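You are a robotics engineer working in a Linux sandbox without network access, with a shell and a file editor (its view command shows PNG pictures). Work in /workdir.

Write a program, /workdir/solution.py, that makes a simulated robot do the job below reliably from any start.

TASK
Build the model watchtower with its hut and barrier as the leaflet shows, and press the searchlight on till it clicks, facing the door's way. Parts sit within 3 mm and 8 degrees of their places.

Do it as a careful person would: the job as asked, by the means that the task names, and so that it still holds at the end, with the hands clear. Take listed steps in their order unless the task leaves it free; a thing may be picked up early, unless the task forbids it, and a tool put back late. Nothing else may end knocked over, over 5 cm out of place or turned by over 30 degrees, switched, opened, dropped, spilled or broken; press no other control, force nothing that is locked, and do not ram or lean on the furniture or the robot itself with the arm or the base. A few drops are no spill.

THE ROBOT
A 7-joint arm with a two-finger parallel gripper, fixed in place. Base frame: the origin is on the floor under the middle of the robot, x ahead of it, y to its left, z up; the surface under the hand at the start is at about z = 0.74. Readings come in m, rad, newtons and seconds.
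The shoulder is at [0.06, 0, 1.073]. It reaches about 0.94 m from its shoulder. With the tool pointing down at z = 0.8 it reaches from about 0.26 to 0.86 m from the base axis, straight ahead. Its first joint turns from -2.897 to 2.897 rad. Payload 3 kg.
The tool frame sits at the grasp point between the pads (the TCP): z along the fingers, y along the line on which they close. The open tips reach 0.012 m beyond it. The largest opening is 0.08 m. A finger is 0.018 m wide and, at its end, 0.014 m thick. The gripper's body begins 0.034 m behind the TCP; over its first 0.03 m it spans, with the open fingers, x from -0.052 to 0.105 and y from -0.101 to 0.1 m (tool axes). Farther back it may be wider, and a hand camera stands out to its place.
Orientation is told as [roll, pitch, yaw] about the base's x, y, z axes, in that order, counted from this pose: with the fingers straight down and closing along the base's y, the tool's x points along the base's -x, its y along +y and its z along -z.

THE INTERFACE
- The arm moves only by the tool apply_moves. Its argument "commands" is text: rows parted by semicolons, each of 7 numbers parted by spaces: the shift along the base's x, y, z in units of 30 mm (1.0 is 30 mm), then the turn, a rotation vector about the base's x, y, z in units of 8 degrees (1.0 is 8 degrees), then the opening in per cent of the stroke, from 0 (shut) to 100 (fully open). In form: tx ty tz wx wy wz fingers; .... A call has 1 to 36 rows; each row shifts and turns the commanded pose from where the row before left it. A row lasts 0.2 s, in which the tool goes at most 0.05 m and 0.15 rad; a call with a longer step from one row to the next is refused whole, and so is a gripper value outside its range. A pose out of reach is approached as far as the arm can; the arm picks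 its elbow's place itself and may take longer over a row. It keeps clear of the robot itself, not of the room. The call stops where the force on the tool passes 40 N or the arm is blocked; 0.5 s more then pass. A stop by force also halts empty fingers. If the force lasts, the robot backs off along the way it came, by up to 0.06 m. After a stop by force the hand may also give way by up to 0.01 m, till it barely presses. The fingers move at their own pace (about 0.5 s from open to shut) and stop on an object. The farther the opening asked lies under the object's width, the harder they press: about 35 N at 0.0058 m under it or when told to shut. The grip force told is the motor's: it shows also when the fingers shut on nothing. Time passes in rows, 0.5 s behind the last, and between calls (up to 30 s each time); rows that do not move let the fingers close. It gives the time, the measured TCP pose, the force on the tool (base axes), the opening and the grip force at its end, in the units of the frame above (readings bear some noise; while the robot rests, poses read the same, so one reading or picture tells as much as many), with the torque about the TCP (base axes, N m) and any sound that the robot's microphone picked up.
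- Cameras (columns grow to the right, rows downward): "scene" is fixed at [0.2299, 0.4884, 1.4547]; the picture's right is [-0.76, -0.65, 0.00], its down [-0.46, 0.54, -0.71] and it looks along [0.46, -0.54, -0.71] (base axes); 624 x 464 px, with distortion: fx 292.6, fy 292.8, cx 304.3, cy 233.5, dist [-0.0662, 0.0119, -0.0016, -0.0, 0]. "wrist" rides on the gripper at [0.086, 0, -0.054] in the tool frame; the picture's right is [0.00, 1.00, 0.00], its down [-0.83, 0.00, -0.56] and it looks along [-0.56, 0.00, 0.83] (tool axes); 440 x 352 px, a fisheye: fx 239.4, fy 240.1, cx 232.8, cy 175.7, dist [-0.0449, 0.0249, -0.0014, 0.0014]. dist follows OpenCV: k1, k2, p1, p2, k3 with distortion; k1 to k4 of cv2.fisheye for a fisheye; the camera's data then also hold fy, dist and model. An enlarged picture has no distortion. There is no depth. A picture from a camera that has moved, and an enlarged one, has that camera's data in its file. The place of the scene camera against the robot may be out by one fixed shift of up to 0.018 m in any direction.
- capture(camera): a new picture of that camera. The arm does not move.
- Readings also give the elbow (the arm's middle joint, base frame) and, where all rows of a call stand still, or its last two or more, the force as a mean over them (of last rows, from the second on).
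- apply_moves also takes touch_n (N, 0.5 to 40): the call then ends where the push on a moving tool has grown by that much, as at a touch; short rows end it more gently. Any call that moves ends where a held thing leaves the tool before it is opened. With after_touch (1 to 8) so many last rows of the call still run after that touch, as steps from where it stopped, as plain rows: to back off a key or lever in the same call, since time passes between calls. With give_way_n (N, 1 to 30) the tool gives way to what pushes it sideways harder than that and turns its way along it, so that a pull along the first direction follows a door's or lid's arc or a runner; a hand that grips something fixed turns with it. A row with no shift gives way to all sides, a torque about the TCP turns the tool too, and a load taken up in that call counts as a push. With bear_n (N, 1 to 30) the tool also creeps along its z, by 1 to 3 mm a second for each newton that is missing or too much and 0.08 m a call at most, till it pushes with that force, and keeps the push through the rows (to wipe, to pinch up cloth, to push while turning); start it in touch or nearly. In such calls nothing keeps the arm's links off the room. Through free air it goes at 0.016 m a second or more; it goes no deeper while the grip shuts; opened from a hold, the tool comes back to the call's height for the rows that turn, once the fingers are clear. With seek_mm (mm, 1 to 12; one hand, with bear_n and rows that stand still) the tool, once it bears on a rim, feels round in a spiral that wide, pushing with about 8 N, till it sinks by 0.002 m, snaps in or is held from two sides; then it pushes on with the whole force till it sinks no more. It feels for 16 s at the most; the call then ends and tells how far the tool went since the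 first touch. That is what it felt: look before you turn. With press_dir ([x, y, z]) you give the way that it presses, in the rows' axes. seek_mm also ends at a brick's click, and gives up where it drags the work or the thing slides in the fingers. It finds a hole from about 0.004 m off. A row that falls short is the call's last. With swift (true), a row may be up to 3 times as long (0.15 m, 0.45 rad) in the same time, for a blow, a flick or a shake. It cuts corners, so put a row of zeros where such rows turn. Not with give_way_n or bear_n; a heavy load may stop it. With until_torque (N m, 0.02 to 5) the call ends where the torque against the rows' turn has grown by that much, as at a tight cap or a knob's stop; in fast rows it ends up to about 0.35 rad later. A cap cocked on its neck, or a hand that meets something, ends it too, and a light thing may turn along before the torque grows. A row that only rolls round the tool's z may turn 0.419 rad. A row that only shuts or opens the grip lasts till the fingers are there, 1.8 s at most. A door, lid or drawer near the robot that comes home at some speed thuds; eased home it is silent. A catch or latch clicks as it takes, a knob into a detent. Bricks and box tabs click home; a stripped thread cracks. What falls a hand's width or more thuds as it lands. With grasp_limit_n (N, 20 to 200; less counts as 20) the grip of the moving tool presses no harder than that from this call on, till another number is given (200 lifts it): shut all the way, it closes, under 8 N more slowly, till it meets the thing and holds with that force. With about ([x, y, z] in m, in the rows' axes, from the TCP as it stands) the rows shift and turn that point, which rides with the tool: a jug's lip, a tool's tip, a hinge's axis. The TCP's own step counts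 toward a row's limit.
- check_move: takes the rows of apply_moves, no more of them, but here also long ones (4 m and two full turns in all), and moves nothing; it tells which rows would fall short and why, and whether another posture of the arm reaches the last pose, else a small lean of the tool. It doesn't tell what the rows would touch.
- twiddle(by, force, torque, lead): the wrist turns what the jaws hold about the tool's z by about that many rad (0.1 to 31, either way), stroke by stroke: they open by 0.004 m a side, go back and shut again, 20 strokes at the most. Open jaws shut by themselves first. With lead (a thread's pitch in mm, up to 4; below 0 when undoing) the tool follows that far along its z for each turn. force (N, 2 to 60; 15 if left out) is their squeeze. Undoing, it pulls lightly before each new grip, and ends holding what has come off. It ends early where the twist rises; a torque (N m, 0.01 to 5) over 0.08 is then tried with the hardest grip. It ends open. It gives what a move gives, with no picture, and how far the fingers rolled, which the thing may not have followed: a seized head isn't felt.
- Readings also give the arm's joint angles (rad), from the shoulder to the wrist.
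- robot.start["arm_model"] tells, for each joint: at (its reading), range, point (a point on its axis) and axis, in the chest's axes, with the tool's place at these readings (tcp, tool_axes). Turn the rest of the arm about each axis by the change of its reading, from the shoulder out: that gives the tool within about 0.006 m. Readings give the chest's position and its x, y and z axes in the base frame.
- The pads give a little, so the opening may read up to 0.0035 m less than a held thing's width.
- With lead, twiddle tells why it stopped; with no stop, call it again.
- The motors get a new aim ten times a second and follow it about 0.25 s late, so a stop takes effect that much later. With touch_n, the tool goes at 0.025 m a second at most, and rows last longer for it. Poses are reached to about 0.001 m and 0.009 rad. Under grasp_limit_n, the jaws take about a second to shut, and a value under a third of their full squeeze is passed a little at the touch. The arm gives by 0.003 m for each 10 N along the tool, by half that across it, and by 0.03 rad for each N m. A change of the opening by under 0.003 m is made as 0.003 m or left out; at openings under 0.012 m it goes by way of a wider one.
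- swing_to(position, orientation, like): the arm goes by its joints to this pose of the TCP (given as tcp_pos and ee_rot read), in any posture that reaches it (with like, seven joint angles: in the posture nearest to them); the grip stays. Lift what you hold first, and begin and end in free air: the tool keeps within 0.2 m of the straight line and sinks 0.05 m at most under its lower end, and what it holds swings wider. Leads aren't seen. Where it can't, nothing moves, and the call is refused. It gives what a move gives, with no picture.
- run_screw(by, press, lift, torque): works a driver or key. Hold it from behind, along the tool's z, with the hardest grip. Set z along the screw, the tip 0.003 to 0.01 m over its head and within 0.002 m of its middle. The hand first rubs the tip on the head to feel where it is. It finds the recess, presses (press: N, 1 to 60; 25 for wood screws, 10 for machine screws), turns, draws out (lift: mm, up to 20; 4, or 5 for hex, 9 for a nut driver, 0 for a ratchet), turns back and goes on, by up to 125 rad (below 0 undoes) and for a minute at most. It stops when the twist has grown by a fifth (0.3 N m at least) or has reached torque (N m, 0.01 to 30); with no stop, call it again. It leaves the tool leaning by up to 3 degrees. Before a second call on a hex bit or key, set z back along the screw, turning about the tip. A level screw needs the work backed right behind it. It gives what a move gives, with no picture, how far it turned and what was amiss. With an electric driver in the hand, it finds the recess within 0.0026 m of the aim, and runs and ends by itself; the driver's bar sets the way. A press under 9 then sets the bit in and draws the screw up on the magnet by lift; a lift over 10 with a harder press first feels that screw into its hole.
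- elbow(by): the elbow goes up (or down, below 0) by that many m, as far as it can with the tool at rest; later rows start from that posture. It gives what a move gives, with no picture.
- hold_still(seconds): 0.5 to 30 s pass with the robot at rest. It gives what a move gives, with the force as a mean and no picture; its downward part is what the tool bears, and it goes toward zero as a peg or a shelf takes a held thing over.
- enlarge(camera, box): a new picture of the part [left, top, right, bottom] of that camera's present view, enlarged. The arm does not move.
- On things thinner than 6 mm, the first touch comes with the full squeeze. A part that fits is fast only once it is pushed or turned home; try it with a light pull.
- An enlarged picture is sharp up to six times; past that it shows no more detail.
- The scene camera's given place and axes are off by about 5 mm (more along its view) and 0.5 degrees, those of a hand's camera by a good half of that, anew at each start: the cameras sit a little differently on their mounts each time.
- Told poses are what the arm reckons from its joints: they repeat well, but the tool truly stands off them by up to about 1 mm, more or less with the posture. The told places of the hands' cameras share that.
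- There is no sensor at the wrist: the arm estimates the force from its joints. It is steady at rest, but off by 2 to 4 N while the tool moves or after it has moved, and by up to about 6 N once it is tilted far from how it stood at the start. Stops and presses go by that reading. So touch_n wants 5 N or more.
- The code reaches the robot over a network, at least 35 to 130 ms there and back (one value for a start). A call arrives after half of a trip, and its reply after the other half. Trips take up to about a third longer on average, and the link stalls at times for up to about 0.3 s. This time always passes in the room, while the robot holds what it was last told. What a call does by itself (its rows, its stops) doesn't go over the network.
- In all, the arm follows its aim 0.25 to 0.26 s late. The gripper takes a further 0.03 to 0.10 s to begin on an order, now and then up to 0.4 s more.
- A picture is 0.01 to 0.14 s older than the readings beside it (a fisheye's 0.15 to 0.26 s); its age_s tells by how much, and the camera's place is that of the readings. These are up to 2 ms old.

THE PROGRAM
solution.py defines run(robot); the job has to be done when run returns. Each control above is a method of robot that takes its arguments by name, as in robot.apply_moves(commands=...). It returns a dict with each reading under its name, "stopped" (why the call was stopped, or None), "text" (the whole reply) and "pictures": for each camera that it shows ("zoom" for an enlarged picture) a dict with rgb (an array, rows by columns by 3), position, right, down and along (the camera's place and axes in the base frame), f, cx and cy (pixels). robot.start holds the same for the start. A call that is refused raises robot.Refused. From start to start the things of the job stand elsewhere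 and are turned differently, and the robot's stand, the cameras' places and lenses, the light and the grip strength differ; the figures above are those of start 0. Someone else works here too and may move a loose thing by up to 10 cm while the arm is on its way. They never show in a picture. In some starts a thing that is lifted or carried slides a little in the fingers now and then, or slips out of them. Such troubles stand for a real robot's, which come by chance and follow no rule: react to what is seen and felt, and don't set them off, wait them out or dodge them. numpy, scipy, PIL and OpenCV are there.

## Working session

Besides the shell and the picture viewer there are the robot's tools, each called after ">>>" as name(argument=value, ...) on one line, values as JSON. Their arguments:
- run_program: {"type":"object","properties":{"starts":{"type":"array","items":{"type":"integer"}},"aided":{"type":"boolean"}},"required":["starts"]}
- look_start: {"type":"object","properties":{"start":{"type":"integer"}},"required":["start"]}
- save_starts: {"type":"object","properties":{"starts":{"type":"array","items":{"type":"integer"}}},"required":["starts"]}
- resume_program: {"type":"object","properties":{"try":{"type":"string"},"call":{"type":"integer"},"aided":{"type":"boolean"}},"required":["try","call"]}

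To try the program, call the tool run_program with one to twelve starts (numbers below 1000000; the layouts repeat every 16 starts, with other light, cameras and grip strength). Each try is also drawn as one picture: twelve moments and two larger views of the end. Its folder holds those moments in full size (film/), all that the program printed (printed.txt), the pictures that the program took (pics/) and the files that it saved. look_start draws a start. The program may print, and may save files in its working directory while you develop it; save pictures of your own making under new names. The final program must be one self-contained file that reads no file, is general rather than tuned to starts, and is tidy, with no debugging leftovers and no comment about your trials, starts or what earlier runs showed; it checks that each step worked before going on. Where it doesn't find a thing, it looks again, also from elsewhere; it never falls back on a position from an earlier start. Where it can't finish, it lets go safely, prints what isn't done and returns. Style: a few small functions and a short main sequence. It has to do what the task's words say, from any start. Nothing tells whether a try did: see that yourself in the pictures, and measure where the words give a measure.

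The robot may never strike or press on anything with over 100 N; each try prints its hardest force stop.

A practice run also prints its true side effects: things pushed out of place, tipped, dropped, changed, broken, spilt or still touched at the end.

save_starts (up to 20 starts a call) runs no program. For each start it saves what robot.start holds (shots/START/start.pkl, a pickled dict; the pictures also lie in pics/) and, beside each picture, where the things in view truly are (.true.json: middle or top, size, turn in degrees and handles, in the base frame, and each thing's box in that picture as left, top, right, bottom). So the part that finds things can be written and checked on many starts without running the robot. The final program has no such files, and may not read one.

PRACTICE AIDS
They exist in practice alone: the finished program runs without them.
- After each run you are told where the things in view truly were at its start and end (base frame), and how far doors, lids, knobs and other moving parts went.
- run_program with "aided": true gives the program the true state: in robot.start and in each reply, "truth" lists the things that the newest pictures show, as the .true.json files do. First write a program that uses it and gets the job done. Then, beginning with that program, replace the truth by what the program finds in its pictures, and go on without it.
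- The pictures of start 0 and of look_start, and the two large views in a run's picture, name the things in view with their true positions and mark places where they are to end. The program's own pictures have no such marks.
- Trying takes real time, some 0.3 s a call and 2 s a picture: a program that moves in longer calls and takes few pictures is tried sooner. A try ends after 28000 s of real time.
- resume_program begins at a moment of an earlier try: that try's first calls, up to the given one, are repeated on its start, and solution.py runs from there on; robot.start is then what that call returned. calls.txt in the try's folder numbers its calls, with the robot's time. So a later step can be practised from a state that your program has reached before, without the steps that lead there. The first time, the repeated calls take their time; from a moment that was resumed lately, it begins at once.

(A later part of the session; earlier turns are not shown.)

>>> run_program(starts=[212,213,214,215,216,217,218,219,220,221,222,223], aided=true)

```text
start 212: the program ran to its end; ended at 695 s after 390 calls; force stops 0; side effects: none; picture: runs/038_start212/film.png
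truly, at the start (base frame, m): tower base middle [0.308, 0.567, 0.755], turned -44.0 degrees; door storey middle [0.433, 0.36, 0.77], turned 74.0 degrees; slit storey middle [0.019, 0.696, 0.763], turned 137.0 degrees; window storey middle [0.592, 0.432, 0.766], turned 139.0 degrees; tower ledge middle [0.264, 0.844, 0.751], turned 122.0 degrees; lookout cabin middle [0.143, 0.615, 0.762], turned -93.0 degrees; railed roof middle [0.474, 0.584, 0.752], turned 97.0 degrees; door stair middle [0.046, 0.803, 0.749], turned 76.0 degrees; sentry hut middle [0.354, 0.765, 0.764], turned 139.0 degrees; pointed roof middle [0.393, 0.645, 0.751], turned -136.0 degrees; striped barrier middle [0.545, 0.537, 0.752], turned 37.0 degrees; searchlight middle [0.496, 0.439, 0.75], turned -151.0 degrees
truly, at the end (base frame, m): tower base middle [0.308, 0.567, 0.755], turned -44.0 degrees; door storey middle [0.297, 0.606, 0.792], turned -44.0 degrees; slit storey middle [0.297, 0.606, 0.837], turned 136.0 degrees; window storey middle [0.297, 0.607, 0.878], turned 136.0 degrees; tower ledge middle [0.297, 0.607, 0.908], turned 136.0 degrees; lookout cabin middle [0.297, 0.607, 0.933], turned -44.0 degrees; railed roof middle [0.297, 0.607, 0.959], turned 136.0 degrees; door stair middle [0.272, 0.581, 0.771], turned -44.0 degrees; sentry hut middle [0.362, 0.554, 0.786], turned -45.0 degrees; pointed roof middle [0.362, 0.554, 0.815], turned -135.0 degrees; striped barrier middle [0.303, 0.512, 0.774], turned -44.0 degrees; searchlight middle [0.297, 0.607, 0.979], turned -44.0 degrees
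cpu 134 built 11 ['drag:ledge', 'stop:searchlight']

start 213: the program ran to its end; ended at 847 s after 466 calls; force stops 0; side effects: none; picture: runs/038_start213/film.png
truly, at the start (base frame, m): tower base middle [0.598, 0.182, 0.755], turned -24.0 degrees; door storey middle [0.661, -0.003, 0.77], turned 12.0 degrees; slit storey middle [0.423, 0.261, 0.763], turned -128.0 degrees; window storey middle [0.618, -0.113, 0.766], turned -104.0 degrees; tower ledge middle [0.598, 0.387, 0.751], turned -57.0 degrees; lookout cabin middle [0.563, 0.498, 0.762], turned 91.0 degrees; railed roof middle [0.524, -0.099, 0.752], turned 80.0 degrees; door stair middle [0.572, 0.313, 0.749], turned -117.0 degrees; sentry hut middle [0.801, 0.426, 0.764], turned 103.0 degrees; pointed roof middle [0.57, -0.013, 0.751], turned 52.0 degrees; striped barrier middle [0.759, 0.137, 0.752], turned -96.0 degrees; searchlight middle [0.665, 0.06, 0.75], turned -73.0 degrees
truly, at the end (base frame, m): tower base middle [0.598, 0.182, 0.755], turned -24.0 degrees; door storey middle [0.574, 0.215, 0.792], turned -24.0 degrees; slit storey middle [0.575, 0.215, 0.837], turned -114.0 degrees; window storey middle [0.575, 0.215, 0.878], turned -114.0 degrees; tower ledge middle [0.575, 0.215, 0.908], turned -114.0 degrees; lookout cabin middle [0.576, 0.215, 0.933], turned 66.0 degrees; railed roof middle [0.576, 0.215, 0.959], turned 156.0 degrees; door stair middle [0.56, 0.183, 0.771], turned -23.0 degrees; sentry hut middle [0.653, 0.189, 0.786], turned -23.0 degrees; pointed roof middle [0.653, 0.189, 0.815], turned 67.0 degrees; striped barrier middle [0.614, 0.13, 0.774], turned -24.0 degrees; searchlight middle [0.576, 0.214, 0.979], turned -24.0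 degrees
cpu 277 built 11 ['#166 the pointed roof is not where it was', 'stop:searchlight', '#352 the searchlight left the fingers', 'stop:searchlight', 'stop:searchlight']

start 214: the program ran to its end; ended at 468 s after 264 calls; force stops 0; side effects: none; picture: runs/038_start214/film.png
truly, at the start (base frame, m): tower base middle [0.532, 0.448, 0.755], turned 105.0 degrees; door storey middle [0.65, 0.035, 0.77], turned 173.0 degrees; slit storey middle [0.676, 0.47, 0.763], turned 56.0 degrees; window storey middle [0.659, -0.054, 0.766], turned 13.0 degrees; tower ledge middle [0.74, 0.281, 0.751], turned -62.0 degrees; lookout cabin middle [0.648, 0.635, 0.762], turned 143.0 degrees; railed roof middle [0.788, 0.055, 0.752], turned 137.0 degrees; door stair middle [0.723, 0.569, 0.749], turned -100.0 degrees; sentry hut middle [0.523, 0.591, 0.764], turned 82.0 degrees; pointed roof middle [0.709, 0.372, 0.751], turned -121.0 degrees; striped barrier middle [0.619, 0.269, 0.752], turned 146.0 degrees; searchlight middle [0.458, 0.191, 0.75], turned 177.0 degrees
truly, at the end (base frame, m): tower base middle [0.532, 0.448, 0.755], turned 105.0 degrees; door storey middle [0.521, 0.409, 0.792], turned 105.0 degrees; slit storey middle [0.521, 0.409, 0.837], turned 105.0 degrees; window storey middle [0.659, -0.054, 0.766], turned 13.0 degrees; tower ledge middle [0.74, 0.281, 0.751], turned -62.0 degrees; lookout cabin middle [0.563, 0.146, 0.762], turned 105.0 degrees; railed roof middle [0.788, 0.055, 0.752], turned 137.0 degrees; door stair middle [0.723, 0.569, 0.749], turned -100.0 degrees; sentry hut middle [0.492, 0.487, 0.786], turned 105.0 degrees; pointed roof middle [0.492, 0.487, 0.815], turned -75.0 degrees; striped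 barrier middle [0.619, 0.269, 0.752], turned 146.0 degrees; searchlight middle [0.458, 0.191, 0.75], turned 177.0 degrees; leaflet middle [0.929, 0.35, 0.873], turned -90.0 degrees
cpu 148 built 4 ['stop:cabin', '#240 no grasp reaches the door stair', '#244 no grasp reaches the door stair', '#248 no grasp reaches the door stair', '#252 no grasp reaches the door stair', '#256 no grasp reaches the door stair', '#260 no grasp reaches the door stair', '#264 no grasp reaches the door stair', 'EXC SystemError: dev limit']

start 215: the program ran to its end; ended at 982 s after 553 calls; force stops 0; side effects: none; picture: runs/038_start215/film.png
truly, at the start (base frame, m): tower base middle [0.516, 0.029, 0.755], turned -43.0 degrees; door storey middle [0.84, -0.1, 0.77], turned 132.0 degrees; slit storey middle [0.779, 0.286, 0.763], turned 112.0 degrees; window storey middle [0.731, 0.116, 0.766], turned -4.0 degrees; tower ledge middle [0.505, 0.243, 0.751], turned 135.0 degrees; lookout cabin middle [0.647, 0.196, 0.762], turned -151.0 degrees; railed roof middle [0.485, -0.147, 0.752], turned 68.0 degrees; door stair middle [0.623, 0.366, 0.749], turned -171.0 degrees; sentry hut middle [0.754, 0.191, 0.764], turned -127.0 degrees; pointed roof middle [0.716, -0.032, 0.751], turned 132.0 degrees; striped barrier middle [0.699, -0.249, 0.752], turned -125.0 degrees; searchlight middle [0.744, 0.05, 0.75], turned -101.0 degrees
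truly, at the end (base frame, m): tower base middle [0.516, 0.028, 0.755], turned -44.0 degrees; door storey middle [0.505, 0.067, 0.792], turned -44.0 degrees; slit storey middle [0.505, 0.067, 0.837], turned 46.0 degrees; window storey middle [0.505, 0.067, 0.878], turned -44.0 degrees; tower ledge middle [0.504, 0.066, 0.908], turned 46.0 degrees; lookout cabin middle [0.504, 0.066, 0.933], turned -134.0 degrees; railed roof middle [0.504, 0.066, 0.959], turned 46.0 degrees; door stair middle [0.481, 0.042, 0.771], turned -43.0 degrees; sentry hut middle [0.57, 0.015, 0.786], turned -44.0 degrees; pointed roof middle [0.57, 0.015, 0.815], turned 136.0 degrees; striped barrier middle [0.512, -0.026, 0.774], turned -43.0 degrees; searchlight middle [0.504, 0.066, 0.979], turned -44.0 degrees
cpu 218 built 11 ['#235 the window storey left the fingers', 'stop:searchlight', 'stop:searchlight', '#398 the searchlight left the fingers', 'stop:searchlight', '#448 the searchlight does not sit where it should', '#475 the searchlight left the fingers', 'stop:searchlight']

start 216: the program ran to its end; ended at 740 s after 446 calls; force stops 0; side effects: none; picture: runs/038_start216/film.png
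truly, at the start (base frame, m): tower base middle [0.624, 0.146, 0.755], turned -4.0 degrees; door storey middle [0.388, -0.013, 0.77], turned -176.0 degrees; slit storey middle [0.564, 0.476, 0.763], turned -6.0 degrees; window storey middle [0.71, 0.004, 0.766], turned 119.0 degrees; tower ledge middle [0.529, 0.327, 0.751], turned 59.0 degrees; lookout cabin middle [0.727, 0.281, 0.762], turned -3.0 degrees; railed roof middle [0.768, 0.188, 0.752], turned -12.0 degrees; door stair middle [0.785, 0.452, 0.749], turned 96.0 degrees; sentry hut middle [0.636, 0.33, 0.764], turned 42.0 degrees; pointed roof middle [0.766, -0.108, 0.751], turned 88.0 degrees; striped barrier middle [0.507, -0.07, 0.752], turned -70.0 degrees; searchlight middle [0.584, -0.001, 0.75], turned -129.0 degrees
truly, at the end (base frame, m): tower base middle [0.624, 0.146, 0.755], turned -4.0 degrees; door storey middle [0.591, 0.169, 0.792], turned -4.0 degrees; slit storey middle [0.591, 0.168, 0.837], turned -4.0 degrees; window storey middle [0.591, 0.168, 0.878], turned 176.0 degrees; tower ledge middle [0.592, 0.169, 0.908], turned 86.0 degrees; lookout cabin middle [0.592, 0.169, 0.933], turned -4.0 degrees; railed roof middle [0.592, 0.169, 0.959], turned -94.0 degrees; door stair middle [0.588, 0.134, 0.771], turned -5.0 degrees; sentry hut middle [0.675, 0.17, 0.786], turned -5.0 degrees; pointed roof middle [0.675, 0.17, 0.815], turned 86.0 degrees; striped barrier middle [0.656, 0.101, 0.774], turned -5.0 degrees; searchlight middle [0.592, 0.169, 0.979], turned -4.0 degrees; leaflet middle [0.924, 0.167, 0.873], turned -92.0 degrees
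cpu 139 built 11 ['stop:roof', 'stop:stair', 'stop:searchlight']

start 217: the program ran to its end; ended at 855 s after 465 calls; force stops 0; side effects: none; picture: runs/038_start217/film.png
truly, at the start (base frame, m): tower base middle [0.495, 0.209, 0.755], turned -165.0 degrees; door storey middle [0.418, -0.017, 0.77], turned -19.0 degrees; slit storey middle [0.639, 0.188, 0.763], turned 102.0 degrees; window storey middle [0.739, 0.131, 0.766], turned -78.0 degrees; tower ledge middle [0.732, 0.228, 0.751], turned -88.0 degrees; lookout cabin middle [0.563, 0.424, 0.762], turned 27.0 degrees; railed roof middle [0.658, 0.072, 0.752], turned 180.0 degrees; door stair middle [0.743, 0.542, 0.749], turned -175.0 degrees; sentry hut middle [0.673, 0.564, 0.764], turned 41.0 degrees; pointed roof middle [0.779, -0.076, 0.751], turned 52.0 degrees; striped barrier middle [0.572, -0.073, 0.752], turned 9.0 degrees; searchlight middle [0.587, 0.037, 0.75], turned 72.0 degrees
truly, at the end (base frame, m): tower base middle [0.495, 0.209, 0.755], turned -165.0 degrees; door storey middle [0.534, 0.199, 0.792], turned -166.0 degrees; slit storey middle [0.534, 0.199, 0.837], turned 104.0 degrees; window storey middle [0.535, 0.199, 0.878], turned -76.0 degrees; tower ledge middle [0.534, 0.199, 0.908], turned -76.0 degrees; lookout cabin middle [0.534, 0.199, 0.933], turned 14.0 degrees; railed roof middle [0.534, 0.199, 0.959], turned -166.0 degrees; door stair middle [0.525, 0.233, 0.771], turned -164.0 degrees; sentry hut middle [0.456, 0.169, 0.786], turned -164.0 degrees; pointed roof middle [0.457, 0.17, 0.815], turned 16.0 degrees; striped barrier middle [0.45, 0.24, 0.774], turned -165.0 degrees; searchlight middle [0.534, 0.2, 0.979],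 turned -166.0 degrees
cpu 189 built 11 ['drag:stair', 'stop:stair', 'stop:searchlight', 'stop:searchlight']

start 218: the program ran to its end; ended at 817 s after 453 calls; force stops 0; side effects: none; picture: runs/038_start218/film.png
truly, at the start (base frame, m): tower base middle [0.594, 0.236, 0.755], turned -1.0 degrees; door storey middle [0.751, 0.059, 0.77], turned 43.0 degrees; slit storey middle [0.532, 0.418, 0.763], turned -10.0 degrees; window storey middle [0.651, 0.117, 0.766], turned -11.0 degrees; tower ledge middle [0.721, 0.441, 0.751], turned -94.0 degrees; lookout cabin middle [0.756, 0.353, 0.762], turned 80.0 degrees; railed roof middle [0.492, -0.088, 0.752], turned 145.0 degrees; door stair middle [0.504, 0.355, 0.749], turned -41.0 degrees; sentry hut middle [0.635, 0.553, 0.764], turned 173.0 degrees; pointed roof middle [0.885, -0.031, 0.751], turned -167.0 degrees; striped barrier middle [0.595, -0.045, 0.752], turned 175.0 degrees; searchlight middle [0.685, -0.083, 0.75], turned 69.0 degrees
truly, at the end (base frame, m): tower base middle [0.594, 0.236, 0.755], turned -2.0 degrees; door storey middle [0.56, 0.257, 0.792], turned -2.0 degrees; slit storey middle [0.56, 0.258, 0.837], turned -2.0 degrees; window storey middle [0.56, 0.258, 0.878], turned -2.0 degrees; tower ledge middle [0.561, 0.258, 0.908], turned -92.0 degrees; lookout cabin middle [0.561, 0.258, 0.933], turned 87.0 degrees; railed roof middle [0.561, 0.258, 0.959], turned 177.0 degrees; door stair middle [0.559, 0.222, 0.771], turned -1.0 degrees; sentry hut middle [0.643, 0.263, 0.786], turned -2.0 degrees; pointed roof middle [0.643, 0.263, 0.815], turned -92.0 degrees; striped barrier middle [0.628, 0.193, 0.774], turned -2.0 degrees; searchlight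 middle [0.561, 0.257, 0.979], turned -2.0 degrees
cpu 242 built 11 ['drag:roof', 'stop:stair', '#267 the fingers did not close on the window storey', 'stop:searchlight']

start 219: the program ran to its end; ended at 1208 s after 696 calls; force stops 0; side effects: tower lamp on the floor; picture: runs/038_start219/film.png
truly, at the start (base frame, m): tower base middle [0.729, 0.183, 0.755], turned -90.0 degrees; door storey middle [0.565, -0.144, 0.77], turned -94.0 degrees; slit storey middle [0.563, 0.452, 0.763], turned 146.0 degrees; window storey middle [0.599, 0.092, 0.766], turned -8.0 degrees; tower ledge middle [0.528, 0.339, 0.751], turned -58.0 degrees; lookout cabin middle [0.76, 0.355, 0.762], turned -94.0 degrees; railed roof middle [0.704, 0.017, 0.752], turned -120.0 degrees; door stair middle [0.751, 0.467, 0.749], turned -28.0 degrees; sentry hut middle [0.572, 0.209, 0.764], turned -122.0 degrees; pointed roof middle [0.547, -0.073, 0.751], turned -114.0 degrees; striped barrier middle [0.473, 0.041, 0.752], turned -29.0 degrees; searchlight middle [0.651, -0.164, 0.75], turned 127.0 degrees
truly, at the end (base frame, m): tower base middle [0.729, 0.183, 0.755], turned -90.0 degrees; door storey middle [0.749, 0.218, 0.792], turned -90.0 degrees; slit storey middle [0.749, 0.218, 0.837], turned 90.0 degrees; window storey middle [0.749, 0.218, 0.878], turned 0.0 degrees; tower ledge middle [0.75, 0.218, 0.908], turned -90.0 degrees; lookout cabin middle [0.75, 0.217, 0.933], turned -90.0 degrees; railed roof middle [0.75, 0.217, 0.959], turned -90.0 degrees; door stair middle [0.714, 0.218, 0.771], turned -90.0 degrees; sentry hut middle [0.757, 0.135, 0.786], turned -90.0 degrees; pointed roof middle [0.757, 0.135, 0.815], turned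 0.0 degrees; striped barrier middle [0.687, 0.148, 0.774], turned -90.0 degrees; leaflet middle [0.926, 0.165, 0.873], turned -89.0 degrees
cpu 280 built 10 ['stop:searchlight', '#323 the searchlight left the fingers', '#386 the searchlight is not to be seen', '#448 the searchlight is not to be seen', '#510 the searchlight is not to be seen', '#572 the searchlight is not to be seen', '#634 the searchlight is not to be seen', '#696 the searchlight is not to be seen', 'EXC SystemError: dev limit']

start 220: the program ran to its end; ended at 704 s after 401 calls; force stops 0; side effects: none; picture: runs/038_start220/film.png
truly, at the start (base frame, m): tower base middle [0.522, 0.255, 0.755], turned -64.0 degrees; door storey middle [0.418, -0.065, 0.77], turned -52.0 degrees; slit storey middle [0.708, 0.475, 0.763], turned -140.0 degrees; window storey middle [0.761, 0.014, 0.766], turned -140.0 degrees; tower ledge middle [0.506, 0.437, 0.751], turned -59.0 degrees; lookout cabin middle [0.685, 0.287, 0.762], turned -79.0 degrees; railed roof middle [0.661, -0.191, 0.752], turned 33.0 degrees; door stair middle [0.653, 0.147, 0.749], turned -41.0 degrees; sentry hut middle [0.754, 0.295, 0.764], turned 167.0 degrees; pointed roof middle [0.568, 0.1, 0.751], turned -71.0 degrees; striped barrier middle [0.819, -0.169, 0.752], turned -88.0 degrees; searchlight middle [0.528, -0.087, 0.75], turned 20.0 degrees
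truly, at the end (base frame, m): tower base middle [0.521, 0.255, 0.755], turned -65.0 degrees; door storey middle [0.524, 0.296, 0.792], turned -65.0 degrees; slit storey middle [0.524, 0.296, 0.837], turned -65.0 degrees; window storey middle [0.524, 0.296, 0.878], turned -65.0 degrees; tower ledge middle [0.524, 0.296, 0.908], turned -65.0 degrees; lookout cabin middle [0.523, 0.296, 0.933], turned -65.0 degrees; railed roof middle [0.523, 0.296, 0.959], turned 115.0 degrees; door stair middle [0.493, 0.28, 0.771], turned -64.0 degrees; sentry hut middle [0.568, 0.224, 0.786], turned -64.0 degrees; pointed roof middle [0.568, 0.224, 0.815], turned -64.0 degrees; striped barrier middle [0.498, 0.206, 0.774], turned -65.0 degrees; searchlight middle [0.523, 0.296, 0.979], turned -64.0 degrees
cpu 139 built 11 ['stop:stair', 'stop:searchlight']

start 221: the program ran to its end; ended at 955 s after 564 calls; force stops 0; side effects: none; picture: runs/038_start221/film.png
truly, at the start (base frame, m): tower base middle [0.397, 0.583, 0.755], turned -50.0 degrees; door storey middle [0.305, 0.722, 0.77], turned -27.0 degrees; slit storey middle [0.22, 0.569, 0.763], turned 84.0 degrees; window storey middle [0.541, 0.41, 0.766], turned -42.0 degrees; tower ledge middle [0.551, 0.533, 0.751], turned 58.0 degrees; lookout cabin middle [0.224, 0.796, 0.762], turned 124.0 degrees; railed roof middle [0.428, 0.74, 0.752], turned -108.0 degrees; door stair middle [0.16, 0.653, 0.749], turned -82.0 degrees; sentry hut middle [0.375, 0.432, 0.764], turned -78.0 degrees; pointed roof middle [0.482, 0.675, 0.751], turned 13.0 degrees; striped barrier middle [0.344, 0.345, 0.752], turned 158.0 degrees; searchlight middle [0.588, 0.467, 0.75], turned -175.0 degrees
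truly, at the end (base frame, m): tower base middle [0.397, 0.583, 0.755], turned -50.0 degrees; door storey middle [0.39, 0.623, 0.792], turned -50.0 degrees; slit storey middle [0.39, 0.623, 0.837], turned 40.0 degrees; window storey middle [0.39, 0.623, 0.878], turned -51.0 degrees; tower ledge middle [0.39, 0.623, 0.908], turned 39.0 degrees; lookout cabin middle [0.391, 0.623, 0.933], turned 129.0 degrees; railed roof middle [0.39, 0.623, 0.959], turned -141.0 degrees; door stair middle [0.364, 0.6, 0.771], turned -50.0 degrees; sentry hut middle [0.449, 0.564, 0.786], turned -50.0 degrees; pointed roof middle [0.449, 0.564, 0.815], turned -50.0 degrees; striped barrier middle [0.387, 0.529, 0.774], turned -50.0 degrees; searchlight middle [0.105, 0.68, 0.751], turned 51.0 degrees
cpu 210 built 10 ['stop:roof', '#125 the fingers did not close on the railed roof', 'stop:roof', '#223 the pointed roof left the fingers', 'stop:searchlight', '#424 the searchlight left the fingers', 'stop:searchlight', '#455 the searchlight left the fingers', 'stop:searchlight', '#490 the arm stopped: it fell short', 'stop:searchlight', '#527 the arm stopped: it fell short', 'stop:searchlight', '#564 the arm stopped: it fell short', 'EXC SystemError: dev limit']

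start 222: the program ran to its end; ended at 741 s after 425 calls; force stops 0; side effects: none; picture: runs/038_start222/film.png
truly, at the start (base frame, m): tower base middle [0.693, 0.151, 0.755], turned 25.0 degrees; door storey middle [0.519, 0.132, 0.77], turned 149.0 degrees; slit storey middle [0.763, 0.38, 0.763], turned -136.0 degrees; window storey middle [0.757, -0.17, 0.766], turned 106.0 degrees; tower ledge middle [0.593, 0.496, 0.751], turned -168.0 degrees; lookout cabin middle [0.5, 0.228, 0.762], turned -123.0 degrees; railed roof middle [0.584, -0.104, 0.752], turned 8.0 degrees; door stair middle [0.585, 0.278, 0.749], turned -30.0 degrees; sentry hut middle [0.458, 0.503, 0.764], turned 54.0 degrees; pointed roof middle [0.661, 0.381, 0.751], turned 166.0 degrees; striped barrier middle [0.759, -0.015, 0.752], turned 139.0 degrees; searchlight middle [0.42, 0.164, 0.75], turned -180.0 degrees
truly, at the end (base frame, m): tower base middle [0.693, 0.151, 0.755], turned 25.0 degrees; door storey middle [0.653, 0.155, 0.792], turned 25.0 degrees; slit storey middle [0.654, 0.155, 0.837], turned -155.0 degrees; window storey middle [0.654, 0.155, 0.878], turned 115.0 degrees; tower ledge middle [0.654, 0.155, 0.908], turned -155.0 degrees; lookout cabin middle [0.655, 0.154, 0.933], turned -155.0 degrees; railed roof middle [0.655, 0.154, 0.959], turned 25.0 degrees; door stair middle [0.667, 0.123, 0.771], turned 24.0 degrees; sentry hut middle [0.725, 0.196, 0.786], turned 25.0 degrees; pointed roof middle [0.725, 0.196, 0.815], turned 115.0 degrees; striped barrier middle [0.743, 0.127, 0.774], turned 25.0 degrees; searchlight middle [0.655, 0.154, 0.979], turned 24.0 degrees; leaflet middle [0.934, 0.225, 0.873], turned -90.0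 degrees
cpu 139 built 11 ['#141 the door storey left the fingers', 'stop:stair', 'stop:searchlight']

start 223: the program ran to its end; ended at 827 s after 467 calls; force stops 0; side effects: none; picture: runs/038_start223/film.png
truly, at the start (base frame, m): tower base middle [0.707, 0.252, 0.755], turned -103.0 degrees; door storey middle [0.826, 0.021, 0.77], turned 124.0 degrees; slit storey middle [0.708, 0.512, 0.763], turned 42.0 degrees; window storey middle [0.412, 0.25, 0.766], turned -105.0 degrees; tower ledge middle [0.692, 0.415, 0.751], turned 57.0 degrees; lookout cabin middle [0.538, 0.404, 0.762], turned -130.0 degrees; railed roof middle [0.61, -0.083, 0.752], turned 102.0 degrees; door stair middle [0.697, 0.597, 0.749], turned -154.0 degrees; sentry hut middle [0.48, 0.523, 0.764], turned 115.0 degrees; pointed roof middle [0.492, 0.113, 0.751], turned 178.0 degrees; striped barrier middle [0.562, 0.309, 0.752], turned -157.0 degrees; searchlight middle [0.652, 0.018, 0.75], turned 121.0 degrees
truly, at the end (base frame, m): tower base middle [0.707, 0.252, 0.755], turned -103.0 degrees; door storey middle [0.734, 0.282, 0.792], turned -103.0 degrees; slit storey middle [0.735, 0.282, 0.837], turned -13.0 degrees; window storey middle [0.735, 0.282, 0.878], turned -103.0 degrees; tower ledge middle [0.735, 0.282, 0.908], turned 77.0 degrees; lookout cabin middle [0.735, 0.283, 0.933], turned -103.0 degrees; railed roof middle [0.735, 0.283, 0.959], turned 167.0 degrees; door stair middle [0.7, 0.289, 0.771], turned -102.0 degrees; sentry hut middle [0.723, 0.199, 0.786], turned -103.0 degrees; pointed roof middle [0.723, 0.199, 0.815], turned 77.0 degrees; striped barrier middle [0.658, 0.227, 0.774], turned -103.0 degrees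; searchlight middle [0.735, 0.283, 0.979], turned -103.0 degrees
cpu 174 built 11 ['drag:stair', 'stop:stair', 'stop:searchlight']
```

```bash
cd /workdir; ls; wc -l src/*; ls runs | head -80; cat dev/mk.sh
```

```text
dev
pics
runs
shots
solution.py
src
start0
tmp
tmp_ims.png
  186 src/1_geometry.py
  125 src/2_kit.py
  279 src/3_vision.py
  138 src/4_arm.py
  213 src/5_bench.py
  255 src/6_plan.py
  239 src/7_find.py
  350 src/8_build.py
 1785 total
028_start128
028_start130
028_start131
028_start133
028_start134
028_start136
028_start137
028_start138
028_start140
028_start141
033_start200
033_start201
033_start202
033_start203
033_start204
033_start205
033_start206
033_start207
033_start208
033_start209
033_start210
033_start211
034_start201
034_start207
038_start212
038_start213
038_start214
038_start215
038_start216
038_start217
038_start218
038_start219
038_start220
038_start221
038_start222
038_start223
#!/bin/bash
cd /workdir
if [ "$1" = final ]; then
  cat src/*.py | python -c "
import sys,re
s=sys.stdin.read().replace('def note(*words):\n    pass\n\n\n','')
print(re.sub(r'(?m)^ *note\(.*\n','',s),end='')" > solution.py
else cat src/*.py dev/debug.py > solution.py; fi
python -c "import ast;ast.parse(open('solution.py').read())"
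```

```bash
cd /workdir; cat src/1_geometry.py src/2_kit.py
```

```text
"""Builds the model watchtower, leaflet step by leaflet step.

Every part is a small solid model whose edges are fitted to enlarged wrist pictures. A planner picks
grasps and ways that the arm reaches and that keep the hand clear; a part that cannot go to its
place in one grasp is set down and taken anew. Shapes are given in mm, all else in m and rad.
"""
import collections
import contextlib
import copy
import functools
import itertools

import cv2
import numpy as np
from scipy.optimize import least_squares
from scipy.spatial import ConvexHull
from scipy.spatial.distance import cdist
from scipy.spatial.transform import Rotation

MM = 0.001
DEG = np.pi / 180
TABLE = 0.74


class Trouble(Exception):
    """A step did not work; the text says why."""


class FellShort(Trouble):
    """The arm could not reach a pose, but met nothing."""


# ---------------------------------------------------------------- poses (4 x 4 matrices)

def frame(at=(0, 0, 0), turn=(0, 0, 0)):
    pose = np.eye(4)
    pose[:3, :3] = cv2.Rodrigues(np.array(turn, float))[0]
    pose[:3, 3] = at
    return pose


def spin(angle):
    return frame(turn=(0, 0, angle))


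def inverse(pose):
    back = np.eye(4)
    back[:3, :3] = pose[:3, :3].T
    back[:3, 3] = -pose[:3, 3] @ pose[:3, :3]
    return back


def carry(pose, points):
    return np.asarray(points) @ pose[:3, :3].T + pose[:3, 3]


def raised(pose, height):
    return frame((0, 0, height)) @ pose


def levelled(pose):
    return frame(pose[:3, 3]) @ spin(bearing(pose[:, 0]))


def difference(start, end):
    """Shift and rotation vector, in the outer axes, that lead from one pose to another."""
    return end[:3, 3] - start[:3, 3], cv2.Rodrigues(end[:3, :3] @ start[:3, :3].T)[0].ravel()


def nudged(pose, shift, turn):
    moved = frame(turn=turn) @ pose
    moved[:3, 3] = pose[:3, 3] + shift
    return moved


def apart(one, other):
    return tuple(np.linalg.norm(part) for part in difference(one, other))


def unit(vectors):
    return vectors / (np.linalg.norm(vectors, axis=-1, keepdims=True) + 1e-12)


def bearing(vector):
    return np.arctan2(vector[1], vector[0])


def wrapped(angle):
    return (angle + np.pi) % (2 * np.pi) - np.pi


# ---------------------------------------------------------------- solid models

def block(x, y, z):
    """Corners of a box; each argument is a (from, to) pair or a width about zero."""
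    spans = [(-s / 2, s / 2) if np.isscalar(s) else s for s in (x, y, z)]
    return np.array(list(itertools.product(*spans))) * MM


def lathe(profile, sides=20):
    """Corners of a body turned about z from (radius, z) pairs."""
    angles = np.arange(sides) * 2 * np.pi / sides
    return np.array([(r * np.cos(a), r * np.sin(a), z) for r, z in profile for a in angles]) * MM


def all_round(corners, quarters=range(4)):
    return [carry(spin(q * np.pi / 2), corners) for q in quarters]


def hull_edges(hull):
    """Ends and face normals of each edge of a convex hull."""
    for face, others in enumerate(hull.neighbors):
        for other in others[others > face]:
            normals = hull.equations[[face, other], :3]
            if normals[0] @ normals[1] < 0.9999:
                yield hull.points[np.intersect1d(*hull.simplices[[face, other]])], normals


class Shape:
    """Convex solids, given as (colour, corners, ...), with marks along their edges and spots on their skin."""

    def __init__(self, *groups, pitch=4 * MM, shade=0.0):
        self.pitch, self.shade = pitch, shade
        self.solids = [(colour, ConvexHull(corners)) for colour, *many in groups for corners in many]
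        planes = [np.unique(hull.equations.round(7), axis=0) for _, hull in self.solids]
        self.planes = np.vstack(planes)
        self.first_planes = np.cumsum([0] + [len(p) for p in planes[:-1]])
        self.corners = np.vstack([hull.points[hull.vertices] for _, hull in self.solids])
        self.middle = (self.corners.min(0) + self.corners.max(0)) / 2
        self.radius = np.linalg.norm(self.corners - self.middle, axis=1).max()
        self.mark_edges(pitch)
        self.spot_skin(pitch)
        self.cloud = np.vstack([self.corners, self.marks, self.spots])

    def depth(self, points):
        """How far points lie inside the shape; below zero outside."""
        heights = points @ self.planes[:, :3].T + self.planes[:, 3]
        return -np.maximum.reduceat(heights, self.first_planes, axis=1).min(1)

    def mark_edges(self, pitch):
        marks = []
        for _, hull in self.solids:
            for (a, b), normals in hull_edges(hull):
                length = np.linalg.norm(b - a)
                count = max(1, round(length / pitch))
                if length > 0.6 * MM:
                    marks += [np.r_[a + (b - a) * (i + 0.5) / count, (b - a) / count, normals.ravel()]
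                              for i in range(count)]
        marks = np.array(marks)
        open_faces = [self.depth(marks[:, :3] + 0.05 * MM * (marks[:, a:a + 3] - marks[:, b:b + 3])) < 0
                      for a, b in ((6, 9), (9, 6))]
        marks = marks[(open_faces[0] | open_faces[1]) & (self.depth(marks[:, :3]) < 0.01 * MM)]
        self.marks, self.spans, self.sides = marks[:, :3], marks[:, 3:6], marks[:, 6:].reshape(-1, 2, 3)
        self.rounded = np.sum(self.sides[:, 0] * self.sides[:, 1], axis=1) > np.cos(19 * DEG)

    def spot_skin(self, pitch):
        random, spots, normals, colours = np.random.default_rng(0), [], [], []
        for colour, hull in self.solids:
            triangles = hull.points[hull.simplices]
            areas = np.linalg.norm(np.cross(*(triangles[:, 1:] - triangles[:, :1]).transpose(1, 0, 2)), axis=1)
            chosen = random.choice(len(areas), int(hull.area / pitch ** 2) + 8, p=areas / areas.sum())
            spots.append(np.einsum("nk,nkd->nd", random.dirichlet([1, 1, 1], len(chosen)), triangles[chosen]))
            normals.append(hull.equations[chosen, :3])
            colours += [colour] * len(chosen)
        spots, normals = np.vstack(spots), np.vstack(normals)
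        bare = self.depth(spots + 0.02 * MM * normals) < 0
        self.spots, self.normals, self.colours = spots[bare], normals[bare], np.array(colours)[bare]

    def hides(self, points, eye, margin=-0.15 * MM):
        """Which points the shape, grown by the margin, hides from the eye (all in its own axes)."""
        rays = eye - points - 0.015 * unit(eye - points)
        heights = points @ self.planes[:, :3].T + self.planes[:, 3] - margin
        slopes = rays @ self.planes[:, :3].T + 1e-12
        crossing = -heights / slopes
        enter = np.maximum.reduceat(np.where(slopes < 0, crossing, 0), self.first_planes, axis=1)
        leave = np.minimum.reduceat(np.where(slopes > 0, crossing, 1), self.first_planes, axis=1)
        return (np.maximum(enter, 0) < np.minimum(leave, 1)).any(1)

    def marks_seen_from(self, eye):
        facing = np.einsum("nsd,nd->ns", self.sides, unit(eye - self.marks)) > 0
        seen = np.flatnonzero(np.where(self.rounded, facing[:, 0] != facing[:, 1], facing.any(1)))
        return seen[~self.hides(self.marks[seen], eye)]

    def spots_seen_from(self, eye):
        seen = np.flatnonzero(np.sum(self.normals * unit(eye - self.spots), axis=1) > 0.2)
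        return seen[~self.hides(self.spots[seen], eye)]


# ---------------------------------------------------------------- the kit, the leaflet and the hand

def peg(width, depth, foot, height, x=0, y=0):
    top = foot + height
    corners = [block(width, depth, (foot - 0.15, top - 1.5)), block(width - 3, depth - 3, (top - 1.5, top))]
    return np.vstack(corners) + np.array([x, y, 0]) * MM


def pane(width, x, z):
    """A door or window on the front (-y) of a body of this width."""
    return block(x, (-width / 2 - 0.05, -width / 2 + 0.3), z)


def windows(width, spans, z, quarters=range(4)):
    return ("black", *[corners for x in spans for corners in all_round(pane(width, x, z), quarters)])


def drum(profile):
    return carry(frame((0, 0, 28 * MM), (np.pi / 2, 0, 0)), lathe(profile))


class Part:
    """A part, its seat on the part under it, and the faces by which it can be gripped.

    A grip is (closing axis, its span along that axis, rectangles that the pads may press on), the
    rectangles given along the two other axes. Square parts look the same after a quarter turn.
    """

    def __init__(self, name, shape, under=None, seat=(0, 0, 0), grips=(), square=False, peg_height=8):
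        self.name, self.shape, self.under, self.grips, self.square = name, shape, under, grips, square
        self.seat, self.peg_height = frame(np.array(seat) * MM), peg_height * MM
        self.upright = frame((*-shape.middle[:2], 0))

    @functools.cache
    def rests(self, firmness=0.15):
        """The ways in which the part lies this firmly on a level top through the origin, the upright one first."""
        solids = [hull for _, hull in self.shape.solids]
        centre = np.average([h.points.mean(0) for h in solids], axis=0, weights=[h.volume for h in solids])
        found, rests = [], [self.upright]
        for face in np.unique(ConvexHull(self.shape.corners).equations.round(4), axis=0):
            rest = frame(turn=Rotation.align_vectors([[0, 0, -1]], [face[:3]])[0].as_rotvec())
            rest = frame((*-carry(rest, self.shape.middle)[:2], -face[3])) @ rest
            corners, (*above, height) = carry(rest, self.shape.corners), carry(rest, centre)
            rim = ConvexHull(corners[corners[:, 2] < 0.3 * MM, :2]).equations
            found.append((-(rim @ [*above, 1]).max() / height, rest))
        for margin, rest in sorted(found, key=lambda way: -way[0]):
            known = max(same[2, :3] @ rest[2, :3] for other in rests for same in self.alike(other))
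            if margin > firmness and known < np.cos(15 * DEG):
                rests.append(rest)
        return rests

    def alike(self, pose):
        return [pose @ spin(q * np.pi / 2) for q in range(4 if self.square else 1)]

    def off(self, pose, other):
        """Distance and angle between two poses, as far as they can be told apart."""
        return min((apart(pose, same) for same in self.alike(other)), key=lambda gap: gap[1])


def walls(width, height):
    return [(axis, (-width / 2, width / 2), [((-width / 2, width / 2), (0, height))]) for axis in (0, 1)]


def storey(name, width, height, under, seat, colour, *trim, square=True):
    shape = Shape((colour, block(width, width, (0, height))), ("grey", peg(30, 30, height, 8)), *trim)
    return Part(name, shape, under, seat, walls(width, height), square)


BASE = Part("tower base", Shape(
    ("soil", block(170, 130, (0.3, 21.8))), ("grey", block(170, (-57.4, -27.8), (21.75, 21.85))),
    ("green", block(170, (-65, -57.4), (21.75, 21.85)), block(170, (-27.8, 65), (21.75, 21.85))),
    ("pale", peg(30, 30, 22, 8, -35, 20), peg(18, 18, 22, 7, 48, 28), peg(12, 8, 22, 5, -35, -10.85),
     peg(11, 11, 22, 6.8, 62.3, -42.4)), pitch=5 * MM))
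HUT = Part("sentry hut", Shape(
    ("green", block(34, 34, (0, 42))), ("grey", peg(18, 18, 42, 7)), ("red", pane(34, 16.4, (0, 34))),
    windows(34, [14], (22, 33.7), (1, 2, 3))), BASE, (48, 28, 22), walls(34, 42), peg_height=7)
DOOR = storey("door storey", 44, 52, BASE, (-35, 20, 22), "grey", ("red", pane(44, 18.6, (17.4, 48.2))), square=False)
HUT_ROOF = Part("pointed roof", Shape(("red", np.vstack([block(42.6, 42.6, (0, 9.3)), [0, 0, 23.1 * MM]]))),
                HUT, (0, 0, 42), walls(42, 9), True, 7)
SLIT = storey("slit storey", 44, 38, DOOR, (0, 0, 52), "grey", windows(44, [(-14, -4), (4, 14)], (20, 22.6)))
TREADS = [((-16, -8), (0, 6)), ((-8, 0), (0, 12)), ((0, 8), (0, 18))]
STAIR = Part("door stair", Shape(("grey", *[block(24, y, z) for y, z in TREADS]), pitch=3 * MM), BASE,
             (-35, -10.85, 22), peg_height=5,
             grips=[(0, (-12, 12), TREADS), *[(1, (y[0], 8), [((-12, 12), (z[1] - 6, z[1]))]) for y, z in TREADS]])
WINDOW = storey("window storey", 44, 45, SLIT, (0, 0, 38), "grey", windows(44, [16], (16, 33.6)))
BARRIER = Part("striped barrier", Shape(
    ("grey", block(22, 22, (0, 24)), *[block((x, x + 9), 4, (18, 22)) for x in (-65, -47, -29)]),
    ("red", *[block((x, x + 9), 4, (18, 22)) for x in (-56, -38, -20)]),
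    ("black", block((-62, -57.3), 4.8, (0, 18))), pitch=3 * MM), BASE, (62.3, -42.4, 22), walls(22, 24), peg_height=7)
LEDGE = storey("tower ledge", 58, 14, WINDOW, (0, 0, 45), "brown")
CABIN = storey("lookout cabin", 54, 36, LEDGE, (0, 0, 14), "grey",
               windows(54, [(x - 4.9, x + 4.9) for x in (-18, -6, 6, 18)], (13.1, 30)))
ROOF = Part("railed roof", Shape(
    ("grey", block(58, 58, (0, 13.3)), *all_round(block(51.8, (24.7, 25.9), (22.3, 23.5))),
     *all_round(block((24.7, 25.9), (24.7, 25.9), (13.3, 22.3)))),
    ("yellow", lathe([(2.5, 13.3), (2.5, 19.5), (1.7, 21)]))), CABIN, (0, 0, 36), walls(58, 13), True)
LAMP = Part("searchlight", Shape(
    ("black", lathe([(10, 0), (10, 8)]), lathe([(4, 8), (4, 20)])),
    ("grey", drum([(6, -11.2), (10, -7.2), (10, 10), (9, 11)])),
    ("yellow", drum([(8.9, 10.9), (8.9, 11.1), (3, 11.9)])), pitch=2.5 * MM), ROOF, (0, 0, 13.3),
    [(0, (-10, 10), [((-9, 7), (25, 31))]), (1, (-11.8, 11.2), [((-5, 5), (23, 33))])])
STEPS = [HUT, DOOR, HUT_ROOF, SLIT, STAIR, WINDOW, BARRIER, LEDGE, CABIN, ROOF, LAMP]

LEAFLET = Part("leaflet", Shape(("paper", carry(frame(turn=(62 * DEG, 0, 0)), block(420, (0, 297), (0, 2)))),
                                pitch=10 * MM, shade=12 * MM))
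WALLS = Part("walls", Shape(("grey", block(1200, (190, 200), (0, 650)), block((-585, -575), (-900, 200), (0, 650))),
                            pitch=30 * MM))
SCENE_CAMERA = Part("scene camera", Shape(("black", block(100, 100, (-40, 100))), pitch=20 * MM))
ANYTHING = object()

CAMERA = frame((0.086, 0, -0.054))
CAMERA[:3, :3] = unit(np.array([[0, 1, 0], [-0.828, 0, -0.56], [-0.56, 0, 0.828]])).T
PALM = Shape(("grey", np.vstack([block(42, 196, (-42, -34)), block(50, 206, (-60, -42)), block(62, 206, (-112, -90))]),
              block((-52, -25), 36, (-87, -45)), block(64, 230, (-132, -88)), lathe([(62, -170), (62, -110)], 8),
              np.vstack([block((25, 35), 14, (-103, -88)), block((85, 95), 14, (-80, -64))]),
              carry(CAMERA, block(30, 28, (-31, -3)))), pitch=20 * MM, shade=2 * MM)
FINGER = Shape(("grey", block(18, (0, 14), (-8, 12)), block(21, (12, 27), (-36, -24)),
                np.vstack([block(18, (6, 14), (-8, -7)), block(21, (12, 27), (-26, -24))])), shade=1.5 * MM)


def hand(tool, opening):
    """The hand's shapes and poses."""
    return [(PALM, tool)] + [(FINGER, tool @ spin(a) @ frame((0, opening / 2, 0))) for a in (0, np.pi)]
```

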